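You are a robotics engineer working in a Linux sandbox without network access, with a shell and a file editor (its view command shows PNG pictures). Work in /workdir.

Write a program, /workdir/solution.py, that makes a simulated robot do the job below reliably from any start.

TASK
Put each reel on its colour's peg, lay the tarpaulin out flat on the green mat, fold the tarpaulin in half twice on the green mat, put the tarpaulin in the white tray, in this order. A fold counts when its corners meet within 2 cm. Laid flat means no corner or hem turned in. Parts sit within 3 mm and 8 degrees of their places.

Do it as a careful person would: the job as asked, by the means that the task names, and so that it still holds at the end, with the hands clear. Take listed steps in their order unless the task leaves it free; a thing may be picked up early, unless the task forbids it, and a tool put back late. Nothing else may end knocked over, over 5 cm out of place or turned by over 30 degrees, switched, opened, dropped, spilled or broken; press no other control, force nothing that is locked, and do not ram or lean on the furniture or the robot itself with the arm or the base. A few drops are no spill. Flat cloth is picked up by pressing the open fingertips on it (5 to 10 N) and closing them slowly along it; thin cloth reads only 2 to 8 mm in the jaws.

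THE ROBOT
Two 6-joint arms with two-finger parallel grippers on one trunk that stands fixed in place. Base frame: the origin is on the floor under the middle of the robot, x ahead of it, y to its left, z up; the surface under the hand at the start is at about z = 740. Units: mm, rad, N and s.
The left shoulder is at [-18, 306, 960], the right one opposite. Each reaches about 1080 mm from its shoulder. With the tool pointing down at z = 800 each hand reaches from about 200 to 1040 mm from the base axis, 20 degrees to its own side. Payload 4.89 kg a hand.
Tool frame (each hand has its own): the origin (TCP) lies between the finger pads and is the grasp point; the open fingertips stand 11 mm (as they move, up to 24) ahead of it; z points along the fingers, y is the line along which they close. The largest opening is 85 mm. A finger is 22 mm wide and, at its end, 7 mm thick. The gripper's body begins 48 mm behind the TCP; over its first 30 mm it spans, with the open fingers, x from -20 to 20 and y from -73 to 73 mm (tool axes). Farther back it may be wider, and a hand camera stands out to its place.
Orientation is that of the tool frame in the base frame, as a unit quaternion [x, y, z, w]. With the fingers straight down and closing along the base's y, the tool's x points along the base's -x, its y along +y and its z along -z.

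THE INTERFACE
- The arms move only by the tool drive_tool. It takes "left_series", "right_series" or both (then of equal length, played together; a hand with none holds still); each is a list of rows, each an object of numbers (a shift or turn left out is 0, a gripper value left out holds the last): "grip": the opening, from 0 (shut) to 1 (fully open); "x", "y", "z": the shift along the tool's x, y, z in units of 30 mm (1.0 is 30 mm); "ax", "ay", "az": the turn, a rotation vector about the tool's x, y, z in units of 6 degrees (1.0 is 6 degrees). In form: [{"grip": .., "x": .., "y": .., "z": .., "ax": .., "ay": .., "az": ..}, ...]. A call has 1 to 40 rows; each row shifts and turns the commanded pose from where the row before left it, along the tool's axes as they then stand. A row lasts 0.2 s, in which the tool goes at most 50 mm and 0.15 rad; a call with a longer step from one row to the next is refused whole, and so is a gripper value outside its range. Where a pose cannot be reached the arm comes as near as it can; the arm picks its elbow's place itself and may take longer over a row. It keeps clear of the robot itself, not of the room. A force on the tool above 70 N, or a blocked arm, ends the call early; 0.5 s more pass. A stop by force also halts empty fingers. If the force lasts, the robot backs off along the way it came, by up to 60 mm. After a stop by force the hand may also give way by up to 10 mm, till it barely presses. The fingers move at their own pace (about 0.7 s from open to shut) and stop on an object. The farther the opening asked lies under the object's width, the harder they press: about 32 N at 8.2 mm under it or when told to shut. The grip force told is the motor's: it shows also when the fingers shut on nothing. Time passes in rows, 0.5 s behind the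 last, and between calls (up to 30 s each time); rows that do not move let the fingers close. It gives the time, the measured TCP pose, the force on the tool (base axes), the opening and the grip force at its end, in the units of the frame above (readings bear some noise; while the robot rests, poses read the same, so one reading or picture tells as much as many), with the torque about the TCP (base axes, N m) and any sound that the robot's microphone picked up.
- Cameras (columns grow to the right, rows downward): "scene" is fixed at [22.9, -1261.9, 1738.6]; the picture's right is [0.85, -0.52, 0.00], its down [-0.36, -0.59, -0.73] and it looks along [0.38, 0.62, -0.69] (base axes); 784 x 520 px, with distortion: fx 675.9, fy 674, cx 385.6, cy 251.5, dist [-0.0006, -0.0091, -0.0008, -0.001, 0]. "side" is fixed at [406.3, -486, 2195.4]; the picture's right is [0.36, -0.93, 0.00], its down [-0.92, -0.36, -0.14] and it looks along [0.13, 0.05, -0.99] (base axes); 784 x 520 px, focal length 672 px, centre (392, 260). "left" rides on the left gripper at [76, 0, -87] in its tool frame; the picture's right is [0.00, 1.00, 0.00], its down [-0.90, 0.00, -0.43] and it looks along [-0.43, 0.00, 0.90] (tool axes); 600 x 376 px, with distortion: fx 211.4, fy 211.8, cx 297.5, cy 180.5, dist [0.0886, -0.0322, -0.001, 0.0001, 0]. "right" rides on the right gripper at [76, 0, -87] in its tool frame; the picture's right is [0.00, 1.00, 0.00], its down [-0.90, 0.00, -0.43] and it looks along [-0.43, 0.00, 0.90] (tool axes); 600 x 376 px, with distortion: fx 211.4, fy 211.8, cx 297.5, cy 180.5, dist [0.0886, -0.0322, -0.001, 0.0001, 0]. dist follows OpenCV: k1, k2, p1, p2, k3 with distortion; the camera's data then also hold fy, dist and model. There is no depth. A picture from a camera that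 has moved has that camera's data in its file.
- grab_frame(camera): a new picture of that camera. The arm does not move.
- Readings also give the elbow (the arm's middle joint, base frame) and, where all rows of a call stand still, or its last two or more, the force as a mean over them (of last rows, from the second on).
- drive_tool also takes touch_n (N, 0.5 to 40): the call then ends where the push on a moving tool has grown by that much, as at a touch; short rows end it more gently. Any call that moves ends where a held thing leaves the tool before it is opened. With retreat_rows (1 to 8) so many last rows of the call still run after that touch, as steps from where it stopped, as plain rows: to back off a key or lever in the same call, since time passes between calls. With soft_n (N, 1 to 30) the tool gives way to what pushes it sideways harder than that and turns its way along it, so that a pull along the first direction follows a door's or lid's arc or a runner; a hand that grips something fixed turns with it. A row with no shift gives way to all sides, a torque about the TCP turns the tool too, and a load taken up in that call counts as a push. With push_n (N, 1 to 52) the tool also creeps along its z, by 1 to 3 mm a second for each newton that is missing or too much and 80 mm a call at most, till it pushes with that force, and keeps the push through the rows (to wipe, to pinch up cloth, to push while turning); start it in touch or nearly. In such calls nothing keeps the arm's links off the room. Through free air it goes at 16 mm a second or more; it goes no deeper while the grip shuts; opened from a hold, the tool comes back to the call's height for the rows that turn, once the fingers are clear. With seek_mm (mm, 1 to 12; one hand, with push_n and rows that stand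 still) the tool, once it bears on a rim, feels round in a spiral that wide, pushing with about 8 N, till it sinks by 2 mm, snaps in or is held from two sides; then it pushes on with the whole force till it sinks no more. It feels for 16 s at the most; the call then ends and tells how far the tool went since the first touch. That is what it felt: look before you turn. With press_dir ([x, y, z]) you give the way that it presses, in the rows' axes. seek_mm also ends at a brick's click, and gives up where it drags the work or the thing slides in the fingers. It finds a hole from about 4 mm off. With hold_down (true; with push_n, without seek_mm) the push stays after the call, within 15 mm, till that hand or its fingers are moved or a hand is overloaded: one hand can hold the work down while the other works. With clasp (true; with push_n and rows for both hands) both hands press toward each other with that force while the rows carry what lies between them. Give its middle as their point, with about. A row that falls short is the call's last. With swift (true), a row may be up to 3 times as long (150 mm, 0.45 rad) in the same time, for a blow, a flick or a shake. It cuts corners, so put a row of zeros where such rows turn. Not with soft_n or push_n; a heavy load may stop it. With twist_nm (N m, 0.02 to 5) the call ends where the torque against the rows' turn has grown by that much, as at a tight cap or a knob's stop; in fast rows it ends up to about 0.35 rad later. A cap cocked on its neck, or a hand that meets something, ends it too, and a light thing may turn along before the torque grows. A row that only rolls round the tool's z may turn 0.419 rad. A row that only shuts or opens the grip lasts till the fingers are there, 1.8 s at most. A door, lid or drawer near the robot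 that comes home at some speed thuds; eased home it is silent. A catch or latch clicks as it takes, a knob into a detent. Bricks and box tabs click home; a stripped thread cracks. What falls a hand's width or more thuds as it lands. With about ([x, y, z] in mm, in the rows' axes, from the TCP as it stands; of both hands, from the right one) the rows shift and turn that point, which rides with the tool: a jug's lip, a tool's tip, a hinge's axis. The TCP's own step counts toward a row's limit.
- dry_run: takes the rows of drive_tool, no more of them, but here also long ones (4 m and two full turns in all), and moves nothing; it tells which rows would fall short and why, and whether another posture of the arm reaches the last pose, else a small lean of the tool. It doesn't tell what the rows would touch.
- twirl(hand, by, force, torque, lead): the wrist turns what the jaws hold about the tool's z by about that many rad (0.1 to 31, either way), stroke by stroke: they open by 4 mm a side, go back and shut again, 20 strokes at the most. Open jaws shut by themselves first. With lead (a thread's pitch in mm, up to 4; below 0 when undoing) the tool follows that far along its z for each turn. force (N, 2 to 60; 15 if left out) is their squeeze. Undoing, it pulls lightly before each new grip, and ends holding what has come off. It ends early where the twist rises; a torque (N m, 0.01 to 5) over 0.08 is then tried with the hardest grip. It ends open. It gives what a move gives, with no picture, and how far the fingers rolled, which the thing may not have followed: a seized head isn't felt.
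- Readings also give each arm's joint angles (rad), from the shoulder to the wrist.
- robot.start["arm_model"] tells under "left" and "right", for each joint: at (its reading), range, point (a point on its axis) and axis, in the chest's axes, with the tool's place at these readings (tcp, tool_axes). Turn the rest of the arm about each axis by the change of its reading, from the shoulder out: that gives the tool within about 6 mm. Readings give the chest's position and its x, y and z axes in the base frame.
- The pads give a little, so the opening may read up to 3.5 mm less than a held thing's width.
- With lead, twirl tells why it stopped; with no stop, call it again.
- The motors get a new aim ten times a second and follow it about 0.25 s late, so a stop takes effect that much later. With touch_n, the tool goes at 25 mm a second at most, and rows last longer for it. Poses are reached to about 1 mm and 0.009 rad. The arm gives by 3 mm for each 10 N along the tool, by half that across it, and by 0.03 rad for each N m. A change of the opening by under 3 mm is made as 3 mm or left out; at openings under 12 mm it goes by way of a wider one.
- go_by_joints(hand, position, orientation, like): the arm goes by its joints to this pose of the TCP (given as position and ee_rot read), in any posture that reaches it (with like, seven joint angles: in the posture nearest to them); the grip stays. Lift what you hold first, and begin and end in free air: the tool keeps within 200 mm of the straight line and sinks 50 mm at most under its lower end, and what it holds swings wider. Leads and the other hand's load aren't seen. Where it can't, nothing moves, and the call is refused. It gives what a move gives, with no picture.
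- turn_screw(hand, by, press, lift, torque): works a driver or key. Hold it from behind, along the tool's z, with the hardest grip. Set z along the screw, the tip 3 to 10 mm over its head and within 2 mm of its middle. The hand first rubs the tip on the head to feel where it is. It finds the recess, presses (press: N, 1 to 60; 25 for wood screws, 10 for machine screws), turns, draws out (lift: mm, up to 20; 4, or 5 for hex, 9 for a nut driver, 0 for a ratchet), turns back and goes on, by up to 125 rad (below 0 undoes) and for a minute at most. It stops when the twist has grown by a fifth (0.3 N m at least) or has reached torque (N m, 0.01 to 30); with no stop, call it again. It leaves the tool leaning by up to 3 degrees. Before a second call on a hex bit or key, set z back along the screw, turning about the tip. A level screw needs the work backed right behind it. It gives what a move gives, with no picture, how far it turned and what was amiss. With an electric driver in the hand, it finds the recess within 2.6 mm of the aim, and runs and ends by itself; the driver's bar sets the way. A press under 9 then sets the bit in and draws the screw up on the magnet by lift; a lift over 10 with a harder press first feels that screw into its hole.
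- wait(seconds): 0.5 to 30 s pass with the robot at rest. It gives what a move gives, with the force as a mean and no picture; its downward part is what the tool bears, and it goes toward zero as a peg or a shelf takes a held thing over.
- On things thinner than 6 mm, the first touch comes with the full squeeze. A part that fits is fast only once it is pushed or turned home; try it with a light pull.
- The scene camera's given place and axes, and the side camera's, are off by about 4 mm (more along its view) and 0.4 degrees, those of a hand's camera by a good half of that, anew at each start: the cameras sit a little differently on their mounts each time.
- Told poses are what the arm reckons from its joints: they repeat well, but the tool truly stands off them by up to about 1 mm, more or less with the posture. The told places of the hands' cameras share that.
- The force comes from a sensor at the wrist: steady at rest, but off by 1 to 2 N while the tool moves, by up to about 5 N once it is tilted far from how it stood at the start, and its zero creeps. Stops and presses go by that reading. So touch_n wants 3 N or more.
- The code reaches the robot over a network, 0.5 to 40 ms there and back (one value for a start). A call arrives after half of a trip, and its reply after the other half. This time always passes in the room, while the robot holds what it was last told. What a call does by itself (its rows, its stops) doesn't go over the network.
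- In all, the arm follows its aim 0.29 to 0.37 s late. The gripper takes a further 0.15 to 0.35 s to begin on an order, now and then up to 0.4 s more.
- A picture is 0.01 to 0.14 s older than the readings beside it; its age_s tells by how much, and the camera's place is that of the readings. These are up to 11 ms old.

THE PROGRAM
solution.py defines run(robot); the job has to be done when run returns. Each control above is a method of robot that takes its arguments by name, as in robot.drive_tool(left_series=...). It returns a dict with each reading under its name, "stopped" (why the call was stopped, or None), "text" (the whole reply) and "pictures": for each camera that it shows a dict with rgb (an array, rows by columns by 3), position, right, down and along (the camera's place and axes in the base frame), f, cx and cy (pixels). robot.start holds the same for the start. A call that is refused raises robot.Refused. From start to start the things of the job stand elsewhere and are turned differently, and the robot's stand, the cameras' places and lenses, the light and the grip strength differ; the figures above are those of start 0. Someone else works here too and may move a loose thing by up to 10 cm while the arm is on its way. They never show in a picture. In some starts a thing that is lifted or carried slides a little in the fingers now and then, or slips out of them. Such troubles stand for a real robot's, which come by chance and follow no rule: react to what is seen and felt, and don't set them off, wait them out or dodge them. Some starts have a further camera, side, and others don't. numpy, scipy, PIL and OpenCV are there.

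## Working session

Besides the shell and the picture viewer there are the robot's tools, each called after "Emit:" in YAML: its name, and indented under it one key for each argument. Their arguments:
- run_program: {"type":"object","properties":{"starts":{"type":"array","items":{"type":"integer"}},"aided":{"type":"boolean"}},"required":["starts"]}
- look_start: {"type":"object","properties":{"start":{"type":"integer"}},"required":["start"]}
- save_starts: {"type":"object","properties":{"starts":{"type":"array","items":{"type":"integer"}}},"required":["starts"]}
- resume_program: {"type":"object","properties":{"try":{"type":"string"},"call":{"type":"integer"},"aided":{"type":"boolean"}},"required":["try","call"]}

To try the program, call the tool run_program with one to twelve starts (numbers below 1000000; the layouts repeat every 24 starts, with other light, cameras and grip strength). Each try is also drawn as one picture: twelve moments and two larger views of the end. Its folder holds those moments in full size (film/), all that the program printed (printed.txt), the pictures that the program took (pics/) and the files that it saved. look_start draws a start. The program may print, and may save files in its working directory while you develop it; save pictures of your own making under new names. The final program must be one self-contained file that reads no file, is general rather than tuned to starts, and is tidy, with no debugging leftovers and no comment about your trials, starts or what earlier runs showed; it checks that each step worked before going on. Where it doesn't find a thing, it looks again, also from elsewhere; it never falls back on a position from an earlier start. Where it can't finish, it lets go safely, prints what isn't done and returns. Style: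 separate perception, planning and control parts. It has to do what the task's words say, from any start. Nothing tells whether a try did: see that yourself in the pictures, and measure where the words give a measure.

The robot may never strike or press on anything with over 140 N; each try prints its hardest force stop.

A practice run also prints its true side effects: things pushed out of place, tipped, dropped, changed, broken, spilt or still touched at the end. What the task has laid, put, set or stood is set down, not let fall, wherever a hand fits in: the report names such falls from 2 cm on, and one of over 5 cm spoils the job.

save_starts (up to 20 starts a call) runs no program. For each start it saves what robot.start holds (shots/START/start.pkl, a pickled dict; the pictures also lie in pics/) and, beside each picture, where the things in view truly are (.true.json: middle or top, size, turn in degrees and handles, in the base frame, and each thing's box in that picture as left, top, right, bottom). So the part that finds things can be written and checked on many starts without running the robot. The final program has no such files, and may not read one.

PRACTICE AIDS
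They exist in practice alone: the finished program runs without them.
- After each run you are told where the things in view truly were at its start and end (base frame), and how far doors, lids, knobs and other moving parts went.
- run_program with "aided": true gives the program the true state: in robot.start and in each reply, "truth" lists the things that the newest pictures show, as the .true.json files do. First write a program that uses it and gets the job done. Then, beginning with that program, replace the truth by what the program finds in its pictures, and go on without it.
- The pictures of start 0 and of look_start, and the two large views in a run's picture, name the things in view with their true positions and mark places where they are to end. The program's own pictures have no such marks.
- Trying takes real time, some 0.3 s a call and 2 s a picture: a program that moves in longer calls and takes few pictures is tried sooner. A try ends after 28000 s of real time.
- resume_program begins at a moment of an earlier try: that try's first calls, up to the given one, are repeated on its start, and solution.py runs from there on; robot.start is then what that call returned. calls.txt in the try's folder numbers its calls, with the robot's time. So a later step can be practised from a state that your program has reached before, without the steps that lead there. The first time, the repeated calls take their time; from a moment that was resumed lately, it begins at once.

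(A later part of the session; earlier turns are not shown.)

```bash
cd /workdir; cat dev/src/d_control.py; cat dev/src/z_harness.py
```

```text
# ======================================================================
# Control
# ======================================================================

SLIDE_FORCE = 5.0
CLOSING_ROWS = 6
RELEASE_OPENING = 26.0
PINCH_FORCE = 7.0
TENSION = 2.5
LAY_STEP = 18


def rows_along(starts, paths, step):
    """Rows for drive_tool that take the hands through their poses together, at most step mm a row."""
    rows = {hand: [] for hand in paths}
    now = dict(starts)
    for goals in zip(*paths.values()):
        goals = dict(zip(paths, goals))
        spins = {hand: Rotation.from_matrix(now[hand].R.T @ goal.R).as_rotvec() for hand, goal in goals.items()}
        count = max(math.ceil(max(length(goal.p - now[hand].p) / step, length(spins[hand]) / 0.141, 1))
                    for hand, goal in goals.items())
        for hand, goal in goals.items():
            axes, shift, spin = now[hand].R, (goal.p - now[hand].p) / count, spins[hand] / count
            for _ in range(count):
                values = [*(axes.T @ shift / 30), *(np.degrees(spin) / 6)]
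                rows[hand].append(dict(zip(('x', 'y', 'z', 'ax', 'ay', 'az'), map(float, values))))
                axes = axes @ turn(spin)
        now = goals
    return rows


class Rig:
    """The robot's hands and cameras."""

    def __init__(self, robot):
        self.robot = robot
        self.readings = dict(robot.start)
        self.mounts = {}
        self.space = None

    def pose(self, hand):
        return Pose(np.array(self.readings[f'{hand}_position'], float),
                    Rotation.from_quat(self.readings[f'{hand}_ee_rot']).as_matrix())

    def opening(self, hand):
        return self.readings[f'{hand}_opening']

    def force(self, hand):
        return np.array(self.readings[f'{hand}_force'], float)

    def tips(self, hand):
        pose = self.pose(hand)
        return pose.p + pose.R[:, 2] * finger_length(self.opening(hand))

    def view(self, camera):
        reply = self.robot.grab_frame(camera=camera)
        self.readings.update(reply)
        return View(camera, reply['pictures'][camera]).remounted(self.mounts.get(camera, np.zeros(6)))

    def drive(self, rows, **options):
        """Play the rows; returns why they were stopped, or None."""
        for first in range(0, len(next(iter(rows.values()))), 40):
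            series = {f'{hand}_series': part[first:first + 40] for hand, part in rows.items()}
            self.readings.update(self.robot.drive_tool(**series, **options))
            if self.readings['stopped']:
                return self.readings['stopped']
        return None

    def follow(self, paths, step=40.0, opening=None, **options):
        rows = rows_along({hand: self.pose(hand) for hand in paths}, paths, step)
        if opening is not None:
            for part in rows.values():
                part[0]['grip'] = opening / FULL_OPENING
        return self.drive(rows, **options)

    def hold_still(self, hands, rows, **options):
        return self.drive({hand: [{'x': 0.0} for _ in range(rows)] for hand in hands}, **options)

    def grip(self, hands, opening, **options):
        return self.drive({hand: [{'grip': opening / FULL_OPENING}] for hand in hands}, **options)

    def rise(self, hands, opening=None):
        """Straight up till the fingertips are clear of everything on the table."""
        heights = {hand: max(0.0, PEG_TOP_Z + 25 - self.tips(hand)[2]) for hand in hands}
        if max(heights.values()) > 8:
            self.follow({hand: [raised(self.pose(hand), heights[hand])] for hand in hands}, 25, opening)

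    def travel(self, goals, opening=None):
        """Go through free air to {hand: pose}, with the other arm out of the way."""
        routes = self.space.routes({hand: self.pose(hand) for hand in goals}, goals)
        if len(goals) == 1:
            self.make_room(*next(iter(routes.items())))
        elif min(self.space.gap(dict(zip(routes, poses))) for poses in zip(*routes.values())) < 5:
            for hand in goals:
                self.park(hand, [self.pose(other_hand(hand))])
            routes = self.space.routes({hand: self.pose(hand) for hand in goals}, goals)
        stopped = self.follow(routes, opening=opening)
        if not stopped and self.miss(goals) > 4:
            stopped = self.follow({hand: [goal] for hand, goal in goals.items()})
        if stopped or self.miss(goals) > 4:
            raise Failed(stopped or 'a hand did not get to its place')

    def miss(self, goals):
        return max(length(self.pose(hand).p - goal.p) for hand, goal in goals.items())

    def make_room(self, hand, poses, room=50):
        """Park the other arm if it is near these poses of hand."""
        other = other_hand(hand)
        idle = self.pose(other)
        if min(self.space.gap({hand: pose, other: idle}) for pose in poses) < room or idle.p[2] < TABLE_Z + 220:
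            self.park(other, poses + [self.pose(hand)])

    def park(self, hand, other_poses):
        self.rise([hand])
        now = self.pose(hand)
        goal = self.space.parking(hand, now, other_hand(hand), other_poses)
        self.follow(self.space.routes({hand: now}, {hand: goal}), opening=FULL_OPENING)

    def look(self, hands, point, height, yaw, ahead=0.0):
        """A picture of point from above, by the first of the hands that gets there, or None."""
        for hand in hands:
            pose = self.space.look_pose(hand, point, height, yaw, ahead)
            if pose:
                self.rise(HANDS)
                self.travel({hand: pose}, FULL_OPENING)
                return self.view(hand)
        return None

    def press(self, poses, opening, force):
        """Set the open fingertips on the cloth at {hand: pose} and press."""
        self.travel({hand: raised(pose, 62) for hand, pose in poses.items()}, opening)
        if self.follow({hand: [raised(pose, 5)] for hand, pose in poses.items()}, 20):
            raise Failed('a hand met something on its way down to the tarpaulin')
        self.hold_still(poses, 3, push_n=force)

    def slide(self, plan):
        if len(plan.paths) == 1:
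            self.make_room(*next(iter(plan.paths.items())))
        self.press({hand: poses[0] for hand, poses in plan.paths.items()}, SLIDE_OPENING, SLIDE_FORCE)
        paths = {hand: [Pose(at_height(pose.p, self.pose(hand).p[2]), pose.R) for pose in poses[1:]]
                 for hand, poses in plan.paths.items()}
        self.follow(paths, 16, push_n=SLIDE_FORCE)
        self.rise(paths)

    def pinch(self, plan):
        """Gather the cloth between the fingers; returns whether every hand holds it."""
        self.press({hand: raised(tips_at(spot, plan.axes[hand], FOLD_OPENING), 11 * abs(plan.axes[hand][2, 0]))
                    for hand, spot in plan.spots.items()}, FOLD_OPENING, PINCH_FORCE)
        openings = np.linspace(FOLD_OPENING, 0, CLOSING_ROWS + 1)[1:]
        rows = [{'grip': float(opening / FULL_OPENING), 'x': 0.001} for opening in openings] + [{'x': 0.0}] * 3
        self.drive({hand: rows for hand in plan.spots}, push_n=PINCH_FORCE)
        return self.holds_cloth(plan.spots)

    def holds_cloth(self, hands):
        return all(self.opening(hand) > 1.2 for hand in hands)

    def unpinch(self, plan):
        """Spread the gathered cloth out again and let go of it."""
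        rows = [{'grip': float(opening / FULL_OPENING), 'x': 0.001}
                for opening in np.linspace(0, FOLD_OPENING, 6)[1:]] + [{'x': 0.0}] * 3
        self.drive({hand: rows for hand in plan.spots}, push_n=SLIDE_FORCE)
        self.rise(plan.spots)

    def tauten(self, spots):
        """Move the hands apart till the cloth between them is taut; returns the shift of each."""
        middle = np.mean(list(spots.values()), 0)
        outward = {hand: unit(spot - middle) for hand, spot in spots.items()}
        starts = {hand: self.pose(hand) for hand in spots}
        shift = 0.0
        while shift < 7 and -np.mean([self.force(hand) @ way for hand, way in outward.items()]) < TENSION:
            shift += 1.0
            self.follow({hand: [Pose(start.p + shift * outward[hand], start.R)] for hand, start in starts.items()})
        return {hand: shift * way for hand, way in outward.items()}

    def carry(self, paths):
        stopped = self.follow(paths, LAY_STEP)
        if stopped or not self.holds_cloth(paths):
            raise Failed(stopped or 'the tarpaulin slipped out of the fingers')

    def tent(self, plan):
        """Lift the pinched cloth a little and draw it taut; returns the paths for the rest of the track."""
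        paths = {hand: track_poses(at_height(self.tips(hand), spot[2]), self.pose(hand).R, plan.direction, plan.track)
                 for hand, spot in plan.spots.items()}
        if self.follow({hand: path[:1] for hand, path in paths.items()}, LAY_STEP) or not self.holds_cloth(paths):
            return None
        shifts = self.tauten(plan.spots)
        return {hand: [Pose(pose.p + shifts[hand], pose.R) for pose in path[1:]] for hand, path in paths.items()}

    def put_back(self, plan):
        """Lower the pinched cloth to where it was taken, and let go of it."""
        self.follow({hand: [raised(self.pose(hand), MAT_Z + 12 - self.tips(hand)[2])] for hand in plan.spots}, 15)
        self.grip(plan.spots, FOLD_OPENING)
        self.rise(plan.spots)

    def lay(self, paths):
        """Carry the pinched cloth along the paths, and let it slip out of the fingers at their end."""
        self.carry({hand: path[:2] for hand, path in paths.items()})
        self.carry({hand: path[2:] for hand, path in paths.items()})
        self.let_slip(RELEASE_OPENING)

    def let_slip(self, opening):
        """Open the leaning fingers a little and draw them back, so that the cloth's end sinks flat."""
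        self.grip(HANDS, opening)
        poses = {hand: self.pose(hand) for hand in HANDS}
        self.follow({hand: [Pose(pose.p - 70 * pose.R[:, 2], pose.R)] for hand, pose in poses.items()}, 12)

    def reaches(self, poses):
        """Whether the hands get to {hand: pose} without meeting the robot's own body."""
        for hand, pose in poses.items():
            rows = rows_along({hand: self.pose(hand)}, {hand: [pose]}, 50)[hand]
            short = re.search(r'short: row ([\d, ]*\d)', self.robot.dry_run(**{f'{hand}_series': rows})['text'])
            if short and int(short[1].split()[-1]) == len(rows):
                return False
        return True

    def take_hem(self, hold, grasp):
        """Scoop up the hem that juts out over the table's edge and shut both hands on it; returns whether they hold it."""
        stations = scoop(grasp)
        self.rise(HANDS)
        self.travel({hand: hem_pose(hand, hold, stations[0]) for hand in HANDS}, FULL_OPENING)
        for part, step in ((stations[1:3], 15), (stations[3:], 8)):
            stopped = self.follow(hem_paths(hold, part), step)
            if stopped:
                raise Failed(stopped)
        closing = [Station(grasp.point + (stations[-1].point - grasp.point) * share, grasp.angle, grasp.lean,
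                           FULL_OPENING * share) for share in np.linspace(1, 0, 11)[1:]]
        rows = rows_along({hand: self.pose(hand) for hand in HANDS}, hem_paths(hold, closing), 20)
        for part in rows.values():
            for row, station in zip(part, closing):
                row['grip'] = station.opening / FULL_OPENING
            part += [{'x': 0.0}] * 2
        self.drive(rows)
        return self.holds_cloth(HANDS)

    def take_reel(self, hand, pose, opening=REEL_OPENING):
        """Come down on the reel, grip it and lift it."""
        above = raised(pose, REEL_CARRY_Z - MAT_Z - REEL_HEIGHT / 2)
        self.travel({hand: above}, opening)
        if not self.follow({hand: [pose]}, 12, touch_n=8):
            self.grip([hand], REEL_GRIP)
        gripped = self.holds_reel(hand)
        if not gripped:
            self.grip([hand], opening)
        if self.follow({hand: [above]}, 20) or not self.holds_reel(hand):
            raise Failed('it slipped out of the fingers' if gripped else 'the fingers missed it')

    def holds_reel(self, hand):
        return REEL_HEIGHT - 2.5 < self.opening(hand) < 2 * REEL_RADIUS + 3

    def holds_reel_by_its_ends(self, hand):
        return self.opening(hand) < REEL_HEIGHT + 1

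    def seat_reel(self, hand, pose):
        """Lower the reel over the peg, feeling for it if need be; returns whether it went all the way down."""
        above = Pose(at_height(pose.p, self.pose(hand).p[2]), pose.R)
        self.travel({hand: above})
        self.follow({hand: [above]})
        for attempt in range(4):
            self.follow({hand: [raised(pose, -3)]}, 5, touch_n=4 + attempt)
            left = self.pose(hand).p[2] - pose.p[2]
            if left < 4 or not self.holds_reel(hand):
                return left < 4
            if attempt == 1 and left > PEG_TOP_Z - TRAY_FLOOR_Z - 4:
                self.hold_still([hand], 3, push_n=6, seek_mm=4, press_dir=list(-pose.R[2]))
        return False

    def set_down(self, hand, pose=None):
        """Lower what the hand holds, over pose if one is given, till it touches; let go and rise."""
        if pose:
            self.travel({hand: Pose(at_height(pose.p, self.pose(hand).p[2]), pose.R)})
            self.follow({hand: [raised(pose, 12)]}, 15)
        self.follow({hand: [raised(self.pose(hand), MAT_Z - self.tips(hand)[2])]}, 6, touch_n=3)
        self.grip([hand], REEL_RELEASE + 6)
        self.rise([hand])


def other_hand(hand):
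    return HANDS[1 - HANDS.index(hand)]




# ---------------------------------------------------------------- dev harness
import time as _time, traceback as _tb, pickle as _pk
np.set_printoptions(precision=1, suppress=True, linewidth=200)
_STARTS = [(555,-81),(559,399),(459,456),(562,486),(453,476),(442,472),(488,478),(481,432),(565,346),(635,371),(571,491),(631,499),(443,407),(504,473),(480,364),(618,452),(569,317),(485,430),(555,294),(427,363),(548,463),(434,354),(480,447),(593,432)]
def log(*a):
    with open('log.txt', 'a') as f: print(*a, file=f)
class _Robot:
    def __init__(s, r):
        s.r = r; s.start = r.start; s.Refused = r.Refused; s.truth = r.start.get('truth'); s.n = 0; s.t0 = _time.time(); s.clock = 0
    def __getattr__(s, k):
        f = getattr(s.r, k)
        def call(**kw):
            s.n += 1
            r = f(**kw)
            s.clock = r.get('clock', s.clock)
            if r.get('truth'): s.truth = r['truth']
            hs = [h for h in HANDS if f'{h}_series' in kw]
            if k == 'dry_run': log('  dry', r['text'][:60]); s.n -= 1
            elif k == 'grab_frame': log(f'  #{s.n} grab {kw["camera"]}')
            else: log(f'  #{s.n} t{s.clock} r{_time.time()-s.t0:.0f} {len(kw[hs[0]+"_series"]) if hs else k} rows', {a: b for a, b in kw.items() if 'series' not in a}, *[(h[0], r[h+'_position'], r[h+'_force'], r[h+'_opening']) for h in hs], ('STOP ' + r['stopped'][:150]) if r.get('stopped') else '')
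            return r
        return call
    def thing(s, name):
        return next((t for t in s.truth or [] if t['name'] == name), None)
def _tarp(R, tag):
    t = R.thing('tarpaulin')
    if not t: return
    c = np.array(t['own_corners'])
    g = {f'{i}{j}': (c[i]-c[j]).round().astype(int).tolist() for i in range(4) for j in range(i+1, 4) if np.linalg.norm(c[i]-c[j]) < 100}
    log('TARP', tag, c.astype(int).tolist(), 'top', t['top_z'], 'open', t['lies_open'], g, 'MAX', round(max([np.linalg.norm(v) for v in g.values()] + [0]), 1))
def _after(cls, name, fn):
    old = getattr(cls, name)
    def new(self, *a, **k):
        r = old(self, *a, **k); fn(self, r, *a, **k); return r
    setattr(cls, name, new)
def _before(cls, name, fn):
    old = getattr(cls, name)
    def new(self, *a, **k):
        fn(self, *a, **k); return old(self, *a, **k)
    setattr(cls, name, new)
def _rect(r): return f'[{r.centre[:2]} {math.degrees(r.angle):.1f} {r.size}]'
def _m(job, r, exp):
    log('SHEET', job.folds_done, _rect(job.sheet.rect), 'exp', _rect(exp), job.sheet.corners[:, :2].round().astype(int).tolist())
    _tarp(job.rig.robot, f'f{job.folds_done}')
_after(Job, 'measure', _m)
_after(Job, 'survey', lambda j, r: log('SURVEY mat', _rect(j.space.mat), 'limit', round(j.space.limit), 'bay', _rect(j.tray.bay), 'tray', _rect(j.tray.outline), {k: v[:2] for k, v in j.reels.items()}))
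_after(Job, 'calibrate', lambda j, r, h: log('CALIB', h, j.rig.mounts.get(h), {k: v[:2] for k, v in j.pegs.items()}))
def _tk(rig, hand, pose, opening=None):
    t = [x['centre'] for x in rig.robot.truth or [] if 'reel' in x['name'] and apart(x['centre'], pose.p) < 20]
    log('TAKE', hand, pose.p, np.degrees(yaw_and_lean(pose.R)[0]).round(), 'true', t)
_before(Rig, 'take_reel', _tk)
_after(Rig, 'seat_reel', lambda rig, r, hand, pose: log('SEAT', r, pose.p, rig.pose(hand).p - pose.p))
_before(Rig, 'slide', lambda rig, p: log('SLIDE', {h: (q[0].p[:2], q[-1].p[:2]) for h, q in p.paths.items()}, _rect(p.result)))
def _pn(rig, r, p):
    log('PINCH', r, {h: (p.spots[h][:2], round(math.degrees(yaw_and_lean(p.axes[h])[0])), (yaw_and_lean(p.axes[h])[1][:2]*10).round(), rig.opening(h), rig.tips(h) - p.spots[h]) for h in p.spots}, 'dir', round(math.degrees(bearing(p.direction)), 1), np.array(p.track)[[2, -1], 0])
    rig.last_plan = p
_after(Rig, 'pinch', _pn)
WATCH = False
def _true_gaps(rig, plan):
    t = rig.robot.thing('tarpaulin')
    if not t: return None
    c = np.array(t['own_corners'], float)
    tips = {h: rig.tips(h) for h in HANDS}
    along = unit(at_height(tips['left'] - tips['right'], 0)); d = left_of(along) * math.copysign(1, left_of(along) @ plan.direction)
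    return [((x - tips['right']) @ along, (x - tips['right']) @ d, x[2] - MAT_Z) for x in c]
def _cg(job, r, plan):
    tg = _true_gaps(job.rig, plan)
    log('TENT', job.folds_done, 'seen', None if r is None else r.round(1).tolist(), 'true', None if tg is None else np.array(tg).round(1).tolist(), 'span', round(apart(job.rig.tips('left'), job.rig.tips('right')), 1), 'open', [job.rig.opening(h) for h in HANDS])
_after(Job, 'corner_gaps', _cg)
def _cr(rig, r, paths):
    if WATCH and len(next(iter(paths.values()))) > 1:
        rig.view('scene'); _tarp(rig.robot, 'hang' if len(next(iter(paths.values()))) == 2 else 'down')
_after(Rig, 'carry', _cr)
_before(Job, 'rescue', lambda j, c, sq, up: log('RESCUE', c, _rect(sq), up))
_after(Rig, 'press', lambda rig, r, poses, o, f: log('PRESS', o, f, {h[0]: (rig.force(h), (rig.pose(h).R.T @ rig.readings[h + '_torque'] * 1000).round(), round(rig.tips(h)[2] - MAT_Z, 1), round(1000 * rig.pose(h).R[2, 1])) for h in poses}))
_after(Rig, 'tauten', lambda rig, r, spots: log('TAUT', length(r['left']), rig.force('left'), rig.force('right')))
_co = Job.corner_offset
def _co2(j, hand, st, flap):
    r = _co(j, hand, st, flap); log('OFFS', hand, r, 'other', _co(j, other_hand(hand), st, flap), 'flap', round(flap, 1)); return r
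Job.corner_offset = _co2
_after(Job, 'jut_out', lambda j, r, o: log('WANT', {h: [(j.sheet.corners[2 if g == 'left' else 1] - p)[:2] for g, p in landing_places(j.sheet, h).items()] for h in HANDS}) if j.folds_done == 1 else 0)
_after(Job, 'take_hem', lambda j, r, g, on: log('HOLD', round(r.span), {k: round(v, 1) for k, v in r.slants.items()}, 'edge', _rect(j.edge), 'open', [j.rig.opening(h) for h in HANDS]))
_before(Job, 'fold_again', lambda j: log('SHIFT', j.lower_shift, j.open_side))
_print = print
def print(*a, **k):
    _print(*a, **k)
    if 'file' not in k: log('PRINT', *a)
_run = run
def run(robot):
    k = min(range(24), key=lambda i: apart(_STARTS[i], robot.start['left_position']))
    v = variant(k); globals().update(v)
    log('LAYOUT', k, v, _time.strftime('%H:%M:%S'))
    R = _Robot(robot)
    try: (globals().get('experiment') or _run)(R)
    except Exception: log('CRASH', _tb.format_exc()); _print('CRASH')
    log('END', _time.strftime('%H:%M:%S'), R.clock)
```

```bash
cd /workdir; cat dev/src/e_job.py; cat dev/t15.py; cat dev/x6.py dev/xb.sh dev/v0.py
```

```text
# ======================================================================
# The job
# ======================================================================

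FLAT = 10.0
FLAP = 0.0
HEM_RELEASE = 20.0


class Job:
    """The steps of the job, each checked before the next begins."""

    def __init__(self, robot):
        self.rig = Rig(robot)
        self.space = self.hands = self.tray = self.pegs = self.tarp = self.sheet = self.edge = None
        self.open_side = self.lower_shift = None
        self.reels = {}
        self.seated = set()
        self.folds_done = 0

    def steps(self):
        return ([('finding the mat, the tray and the reels', self.survey)]
                + [(f'the {colour} reel on its peg', lambda colour=colour: self.put_on_peg(colour))
                   for colour in COLOURS]
                + [('laying the tarpaulin out', self.lay_out), ('the first fold', self.fold),
                   ('the second fold', self.fold_again), ('the tarpaulin in the tray', self.stow)])

    # ---- looking

    def search(self, find, point, height, what, yaw=None):
        """Look down at point, and then from places around it, till find(view) gives something."""
        mat = self.space.mat
        yaw = mat.angle if yaw is None else yaw
        for a, b, rise in ((0, 0, 1.0), (-60, 40, 1.15), (60, -60, 1.15), (0, -140, 1.3), (-120, 0, 1.3)):
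            spot = at_height(point + a * mat.u + b * mat.v, MAT_Z)
            view = self.rig.look(self.hands, spot, rise * height, yaw, ahead=0.19 * height)
            found = None if view is None else find(view)
            if found is not None:
                return found
        raise Failed(f'{what} was not found')

    def survey(self):
        start = self.rig.robot.start
        views = [View(camera, picture) for camera, picture in start['pictures'].items()]
        found = find_mat(views) or find_mat(views + [self.rig.view(camera) for camera in start['pictures']])
        if not found:
            raise Failed('the mat was not found')
        self.space = self.rig.space = Workspace(start, *found)
        self.hands = self.space.hands_near(self.space.mat.centre)

        def overview(view):
            found = find_mat([view])
            pegs = found and find_pegs(view, found[0].grown(330))
            tray = pegs and find_tray(view, pegs)
            return (view, found, pegs, tray) if tray else None

        self.rig.make_room(self.hands[0], [self.rig.pose(self.hands[0])], 400)
        view, found, self.pegs, self.tray = self.search(overview, self.space.mat.centre, 470, 'the tray')
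        self.space = self.rig.space = Workspace(start, *found)
        self.tarp = found[1]
        self.note_reels(view, self.space.mat.grown(120))
        for hand in self.hands[::-1]:
            if not self.calibrate(hand):
                self.locate_tray()
                self.calibrate(hand)

    def locate_tray(self):
        near = self.tray.outline.at(-70, 0)

        def tray_and_pegs(view):
            pegs = find_pegs(view, Rect(near, self.space.mat.angle, (600, 500)))
            tray = pegs and find_tray(view, pegs)
            return (tray, pegs) if tray else None

        self.tray, self.pegs = self.search(tray_and_pegs, near, 340, 'the tray')

    def note_reels(self, view, area):
        for colour in set(COLOURS) - self.seated:
            place = find_reel(view, area, colour, self.pegs)
            if place is not None:
                self.reels[colour] = place

    def calibrate(self, hand):
        """Learn how the hand's camera sits on its mount, from the pegs' discs seen from four sides."""
        facing = bearing(self.tray.outline.centre - self.space.arms[hand].base)
        sightings = []
        for yaw in facing + np.radians([135, 45, -45, -135]):
            view = self.rig.look([hand], min(self.pegs.values(), key=heading(yaw).dot), 175, yaw)
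            for colour in COLOURS if view else ():
                disc = find_round_top(view, at_height(self.pegs[colour], TRAY_FLOOR_Z), colour, DISC_RADIUS, 20)
                if disc:
                    sightings.append((view, colour, *disc))
        fit = fit_mount(sightings)
        if fit:
            self.rig.mounts[hand] = fit[0]
            self.pegs.update(fit[1])
        return bool(fit)

    # ---- the reels

    def put_on_peg(self, colour):
        for _ in range(8):
            try:
                square, centre = self.inspect_reel(colour)
                plan = centre is not None and self.reel_plan(colour)
                if plan:
                    return self.carry_reel(colour, plan)
                self.rescue(colour, square, centre is not None)
            except Failed as failure:
                print(f'The {colour} reel: {failure}.')
                self.reels.pop(colour, None)
                self.rig.rise(HANDS)
        raise Failed(f'the {colour} reel could not be put on its peg')

    def reel_plan(self, colour):
        """The plan for taking the reel straight to its peg, or None."""
        if self.tray.outline.margin(self.reels[colour]) > 0:
            return None
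        others = [place for name, place in self.reels.items() if name != colour]
        return plan_reel(self.space, self.hands, self.reels[colour], self.pegs[colour], others, self.tray)

    def inspect_reel(self, colour):
        """Look at the reel from close by; returns the square it covers, and its centre if it stands upright."""
        mat = self.space.mat

        def reel_in(view):
            self.note_reels(view, Rect(mat.at(60, -90), mat.angle, (520, 900)))
            return self.reels.get(colour)

        if colour not in self.reels:
            self.search(reel_in, mat.at(0, -130), 470, 'it')
        for _ in range(3):
            guess, plan = at_height(self.reels[colour], MAT_Z + REEL_HEIGHT), self.reel_plan(colour)
            view = self.rig.look([plan.hand] if plan else self.hands, guess, 145, plan.yaw if plan else mat.angle)
            if view is None:
                raise Failed('no hand gets near it')
            del self.reels[colour]
            self.note_reels(view, Rect(guess, 0.0, (280, 280)))
            top = find_round_top(view, guess, colour, REEL_RADIUS, 20)
            square = None if top else find_fallen_reel(view, guess, colour, self.pegs, self.seated)
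            top = top or square and find_circle(view, at_height(square.centre, guess[2] + 1), REEL_RADIUS)
            if top:
                self.reels[colour] = centre = at_height(top[0], MAT_Z + REEL_HEIGHT / 2)
                return Rect(centre, 0.0, (2 * REEL_RADIUS,) * 2), centre
            if square:
                self.reels[colour] = square.centre
                if apart(square.centre, guess) < 12:
                    return square, None
            if colour not in self.reels:
                break
        raise Failed('it is no longer where it was seen')

    def rescue(self, colour, square, upright):
        """Bring a reel that is far off, in the tray or on its side to the middle of the mat, and stand it up."""
        rig = self.rig
        columns = [(peg, REEL_RADIUS if name in self.seated else PEG_RADIUS) for name, peg in self.pegs.items()]
        columns += [(place, REEL_RADIUS + 3) for name, place in self.reels.items() if name != colour]
        plan = plan_rescue(self.space, self.hands, square, upright, columns, self.tray)
        if plan is None:
            raise Failed('the fingers cannot get round it')
        hand, pose = plan.hand, rescue_pose(plan.place, plan.yaw, plan.lean)
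        rig.take_reel(hand, plan.pick, plan.opening)
        if not upright and not plan.lean:
            if rig.holds_reel_by_its_ends(hand):
                quarter = math.copysign(math.pi / 2, wrap(self.space.arms[hand].facing(pose) - plan.yaw))
                rig.set_down(hand, rescue_pose(plan.place, plan.yaw + quarter))
                rig.take_reel(hand, pose)
            rig.travel({hand: Pose(at_height(pose.p, rig.pose(hand).p[2]), pose.R)})
            pose = rescue_pose(plan.place, plan.yaw, TIPPING_LEAN)
        rig.set_down(hand, pose)
        self.reels[colour] = plan.place

    def carry_reel(self, colour, plan):
        rig = self.rig
        pick = reel_pose(self.reels[colour], plan.pick_axes)
        rig.take_reel(plan.hand, pick)
        try:
            self.seat(colour, plan)
        except Failed:
            if rig.holds_reel(plan.hand):
                rig.rise([plan.hand])
                rig.set_down(plan.hand, pick)
                self.locate_tray()
            raise
        self.seated.add(colour)
        del self.reels[colour]

    def seat(self, colour, plan):
        rig, peg = self.rig, at_height(self.pegs[colour], TRAY_FLOOR_Z)
        rig.travel({plan.hand: camera_over(peg, reel_pose(at_height(peg, REEL_CARRY_Z), plan.place_axes))})
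        disc = find_round_top(rig.view(plan.hand), peg, colour, DISC_RADIUS, 20)
        if not disc:
            raise Failed('its peg is not where it was seen')
        self.pegs[colour] = peg = disc[0]
        if not rig.seat_reel(plan.hand, reel_pose(peg + REEL_HEIGHT / 2 * UP, plan.place_axes)):
            raise Failed('it did not go down over the peg')
        rig.grip([plan.hand], REEL_RELEASE)
        rig.rise([plan.hand])
        if not reel_is_seated(rig.view(plan.hand), peg, colour):
            raise Failed('it is not seen on its peg')

    # ---- the tarpaulin

    def measure(self, expected):
        """Look at the tarpaulin as a whole."""
        def whole_sheet(view):
            sheet = find_sheet(view, expected, MAT_Z + 1.5 * 2 ** self.folds_done)
            return sheet if sheet and view.project(sheet.rect.grown(8).corners() + MAT_Z * UP)[1].all() else None

        depth = np.ptp(self.space.mat.local(expected.corners())[:, 0])
        self.sheet = self.search(whole_sheet, expected.centre, 1.15 * depth + 85, 'the tarpaulin')

    def slide(self, plan):
        if not plan:
            raise Failed('the hands cannot reach the tarpaulin where they would have to')
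        self.rig.slide(plan)
        self.measure(plan.result)

    def arrange(self):
        """Smooth and move the sheet till it lies flat on the mat where both hands can fold it; returns that plan."""
        mat = self.space.mat
        for _ in range(12):
            short = slack(self.sheet.corners, TARP_SIZE).max(1)
            on_mat = mat.margin(self.sheet.corners) > 2
            stretch = short.max() > FLAT and plan_stretch(self.space, self.sheet, TARP_SIZE, short.argmax())
            fold = on_mat and short.max() <= FLAT and plan_fold(self.space, self.sheet)
            if fold:
                return fold
            place = not stretch and place_for_fold(self.space, self.sheet.rect)
            self.slide(stretch or place and plan_pull(self.space, self.sheet.rect, place))
        raise Failed('it does not lie flat on the mat')

    def lay_out(self):
        mat = self.space.mat
        expected = Rect(self.tarp, mat.angle + math.pi / 2, TARP_SIZE)
        sheet = self.search(lambda view: find_sheet(view, expected, MAT_Z), mat.at(0, MAT_SIZE[1] / 2 - 40), 480,
                            'the tarpaulin')
        edge = sheet.corners[0] - sheet.corners[3]
        inward = left_of(unit(edge))
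        rect = Rect((sheet.corners[0] + sheet.corners[3] + inward * TARP_SIZE[0]) / 2, bearing(inward), TARP_SIZE)
        place = place_for_fold(self.space, rect)
        self.slide(place and plan_pull(self.space, rect, place))
        self.arrange()

    def corner_gaps(self, plan):
        """How far apart the corners would come to lie, judged from the lifted fold; None if they are not seen."""
        rig = self.rig
        tips = {hand: at_height(rig.tips(hand), MAT_Z + 1) for hand in HANDS}
        along = unit(tips['left'] - tips['right'])
        spread = self.sheet.rect.size[1] / 2 - FOLD_OPENING / 2 - 0.8 * plan.track[0][1]
        gaps = []
        for hand, outward in zip(HANDS, (along, -along)):
            view = rig.view(hand)
            corners = [find_corner(view, tips[hand] + 18 * outward + spread * side, unit(outward + side))
                       for side in (plan.direction, -plan.direction)]
            if any(corner is None for corner in corners):
                return None
            gaps.append([(corners[1] - corners[0]) @ along,
                         np.diff([abs((corner - tips[hand]) @ left_of(along)) for corner in corners])[0]])
        return np.array(gaps)

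    def good_tent(self, gaps, attempt):
        return gaps is not None and np.linalg.norm(gaps, axis=1).max() < 14

    def fold(self):
        for attempt in range(6):
            plan = self.arrange()
            if self.rig.pinch(plan):
                paths = self.rig.tent(plan)
                if paths and self.good_tent(self.corner_gaps(plan), attempt):
                    self.rig.lay(paths)
                    self.folds_done = 1
                    self.open_side, self.lower_shift = -plan.direction, lower_layer_shift(self.sheet, plan.direction)
                    return self.measure(plan.result)
                self.rig.put_back(plan)
            else:
                self.rig.unpinch(plan)
            self.measure(self.sheet.rect)
        raise Failed('the hands got no even hold of the tarpaulin')

    def half_turn(self):
        self.slide(plan_half_turn(self.space, self.sheet.rect))
        self.open_side = -self.open_side

    def jut_out(self, overhangs):
        """Slide the folded sheet till its near hem juts out over the table's edge."""
        mat = self.space.mat
        self.sheet = flat = sheet_facing(self.sheet, mat.u)
        room = (mat.size[1] - self.sheet.rect.size[1]) / 2 - 18
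        side = np.clip(mat.local(40 * left_of(heading(0)))[1], -room, room)
        if self.edge is None:
            self.edge = self.search(lambda view: find_table_edge(view, mat, side), mat.at(-mat.size[0] / 2, side), 300,
                                    "the table's edge")
        for _ in range(5):
            depths, along = self.edge.local(self.sheet.corners[[0, 3]]).T
            if np.all(abs(depths + overhangs) < 4.5) and abs(along.mean() - side) < 15:
                return
            now = self.sheet.rect
            self.slide(plan_shift(self.space, [now, over_the_edge(self.sheet, self.edge, side, overhangs)],
                                  min(0.0, 70 - now.size[0] / 2)))
            self.sheet = straightened(self.sheet, flat)
        raise Failed("its hem does not come to lie along the table's edge")

    def grasp_station(self):
        side = self.edge.local(near_hem(self.sheet).centre)[1]
        return Station(self.edge.at(-SCOOP_GAP, side, TABLE_Z + 5), self.edge.angle, SCOOP_LEAN)

    def take_hem(self, grasp, onward):
        """Take the jutting hem with both hands, in a way that lets them go on through the stations onward."""
        stations = scoop(grasp)
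        span = near_hem(self.sheet).size[1] - 2 * HEM_INSET
        holds = itertools.islice(plan_holds(self.space, span, stations + onward), 12)
        hold = next((hold for hold in holds
                     if self.rig.reaches({hand: hem_pose(hand, hold, stations[1]) for hand in HANDS})), None)
        if hold is None:
            raise Failed("the hands cannot reach the hem at the table's edge")
        if not self.rig.take_hem(hold, grasp):
            raise Failed('the fingers missed the hem')
        return hold

    def fold_again(self):
        if self.lower_shift @ self.space.mat.u > 2:
            self.half_turn()
        self.jut_out([OVERHANG] * 2)
        rig, grasp, hem = self.rig, self.grasp_station(), near_hem(self.sheet)
        hand = 'left' if self.open_side @ hem.v > 0 else 'right'
        flap = FLAP - self.edge.local(hem.centre)[0]
        places = landing_places(self.sheet, hand)
        far = Rect((places['left'] + places['right']) / 2, bearing(-left_of(places['left'] - places['right'])), (0, 0))
        offsets = dict(zip(HANDS, far.local(self.sheet.corners[[2, 1]]) - far.local(np.array(list(places.values())))))
        wanted = np.array([offsets[hand][0], np.mean([offset[1] for offset in offsets.values()])])
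        end = Station(far.at(-flap, 0, MAT_Z + HEM_HEIGHT), far.angle, -HEM_LEAN)
        peak = apart(far.centre, hem.centre) / 2 - flap + PEAK
        hold = self.take_hem(grasp, fold_over(grasp, end, peak + 10))
        rig.carry(hem_paths(hold, fold_over(grasp, end, peak)))
        for tolerance in (3.0, 4.0, 5.0):
            offset = self.corner_offset(hand, end, flap)
            if offset is None or np.all(abs(offset - wanted) < tolerance):
                break
            ahead, aside = offset - wanted
            end = end._replace(point=end.point + ahead * far.u + aside * far.v)
            peak += 0.6 * ahead
            stations = fold_over(grasp, end, peak)
            rig.carry(hem_paths(hold, stations[-2:2:-1] + stations[2:]))
        rig.let_slip(HEM_RELEASE)
        self.folds_done = 2
        half = self.sheet.rect.size[0] / 2
        self.measure(Rect(end.point + (flap - half / 2) * far.u, far.angle, (half, hem.size[1])))

    def corner_offset(self, hand, station, flap):
        """How far the lower corner lies from where the held one will fall, in the station's axes; None if unseen."""
        frame, side = Rect(station.point, station.angle, (0, 0)), 1 if hand == 'left' else -1
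        landing = at_height(self.rig.tips(hand) + flap * frame.u + side * (HEM_INSET - 3) * frame.v, MAT_Z + 2)
        corner = find_corner(self.rig.view(hand), landing, unit(frame.u + side * frame.v))
        return None if corner is None else frame.local(corner) - frame.local(landing)

    def stow(self):
        self.half_turn()
        self.jut_out([OVERHANG + 7, OVERHANG] if self.open_side @ self.edge.v > 0 else [OVERHANG, OVERHANG + 7])
        self.locate_tray()
        rig, grasp = self.rig, self.grasp_station()
        bay = self.tray.bay.facing(self.edge.u)
        stations = into_the_bay(grasp, self.sheet, bay)
        hold = self.take_hem(grasp, stations)
        rig.carry(hem_paths(hold, stations[:4]))
        rig.carry(hem_paths(hold, stations[4:]))
        rig.let_slip(HEM_RELEASE - 4)
        self.measure(Rect(bay.centre, bay.angle, self.sheet.rect.size))

    def let_go(self):
        """Set down whatever is held, and take both hands away."""
        if self.space is None:
            return
        for hand in HANDS:
            if 1.2 < self.rig.opening(hand) < REEL_RELEASE - 4:
                self.rig.set_down(hand)
        for hand in HANDS:
            self.rig.park(hand, [self.rig.pose(other_hand(hand))])


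def run(robot):
    job = Job(robot)
    steps = job.steps()
    for number, (_, step) in enumerate(steps):
        try:
            step()
        except (Failed, robot.Refused) as failure:
            print(f'Stopped: {failure}.')
            print('Not done: ' + '; '.join(name for name, _ in steps[number:]) + '.')
            break
    else:
        print('Done.')
    job.let_go()
exec(open('/workdir/dev/lp.py').read())
np.set_printoptions(precision=2,suppress=True,linewidth=200)
def lay(k):
    T={}
    for f in glob.glob(f'shots/{k}/pics/*true.json'):
        for t in json.load(open(f))['things']: T.setdefault(t['name'],t)
    mat=Rect(T['green mat']['top'],math.radians(T['green mat']['yaw']+90),MAT_SIZE)
    s=pickle.load(open(f'shots/{k}/start.pkl','rb')); return mat,Workspace(s,mat,mat.at(0,312))
if __name__=='__main__':
  for k in (0,1,2,4,5,6,8,9,10,11,13):
    mat,space=lay(k)
    pl=place_for_fold(space,Rect(mat.at(0,312),mat.angle+math.pi/2,TARP_SIZE))
    print(k,mat.centre[:2],pl and mat.local(pl.centre))
    for side in (-97,-50,0,50,97):
        g=Station(mat.at(-215,side,745),mat.angle,SCOOP_LEAN); e=Station(mat.at(-235+275-24,side+10,754),mat.angle+0.1*(1 if k else -1),-HEM_LEAN)
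        def n(st): 
            h=next(plan_holds(space,131,st),None); return h and np.array(list(h.slants.values()))
        sh=sheet_with(Rect(mat.at(-170,side),mat.angle,(137,180)).corners(),None)
        print('   ',side,'scoop',n(scoop(g)),'fold',n(scoop(g)+fold_over(g,e,125)),'stow',n(scoop(g)+into_the_bay(g,sh,Rect(mat.at(43,-335),mat.angle,BAY_SIZE))))
        if k and side==-50: break
PARENT = '016'
DEFAULTS = {}
PARAMS = {}
def _cs(rig, r, paths):
    if STOW[0]: rig.view('scene'); rig.view('left'); _tarp(rig.robot, 'carry')
STOW = [0]

def experiment(job):
    job.fold_again(); STOW[0] = 1
    job.stow()
#!/bin/bash
cd /workdir; cat dev/xlib.py $1 > dev/_x.py; dev/build.sh dev/_x.py; ls runs | tail -1
def variant(k): return {}
```

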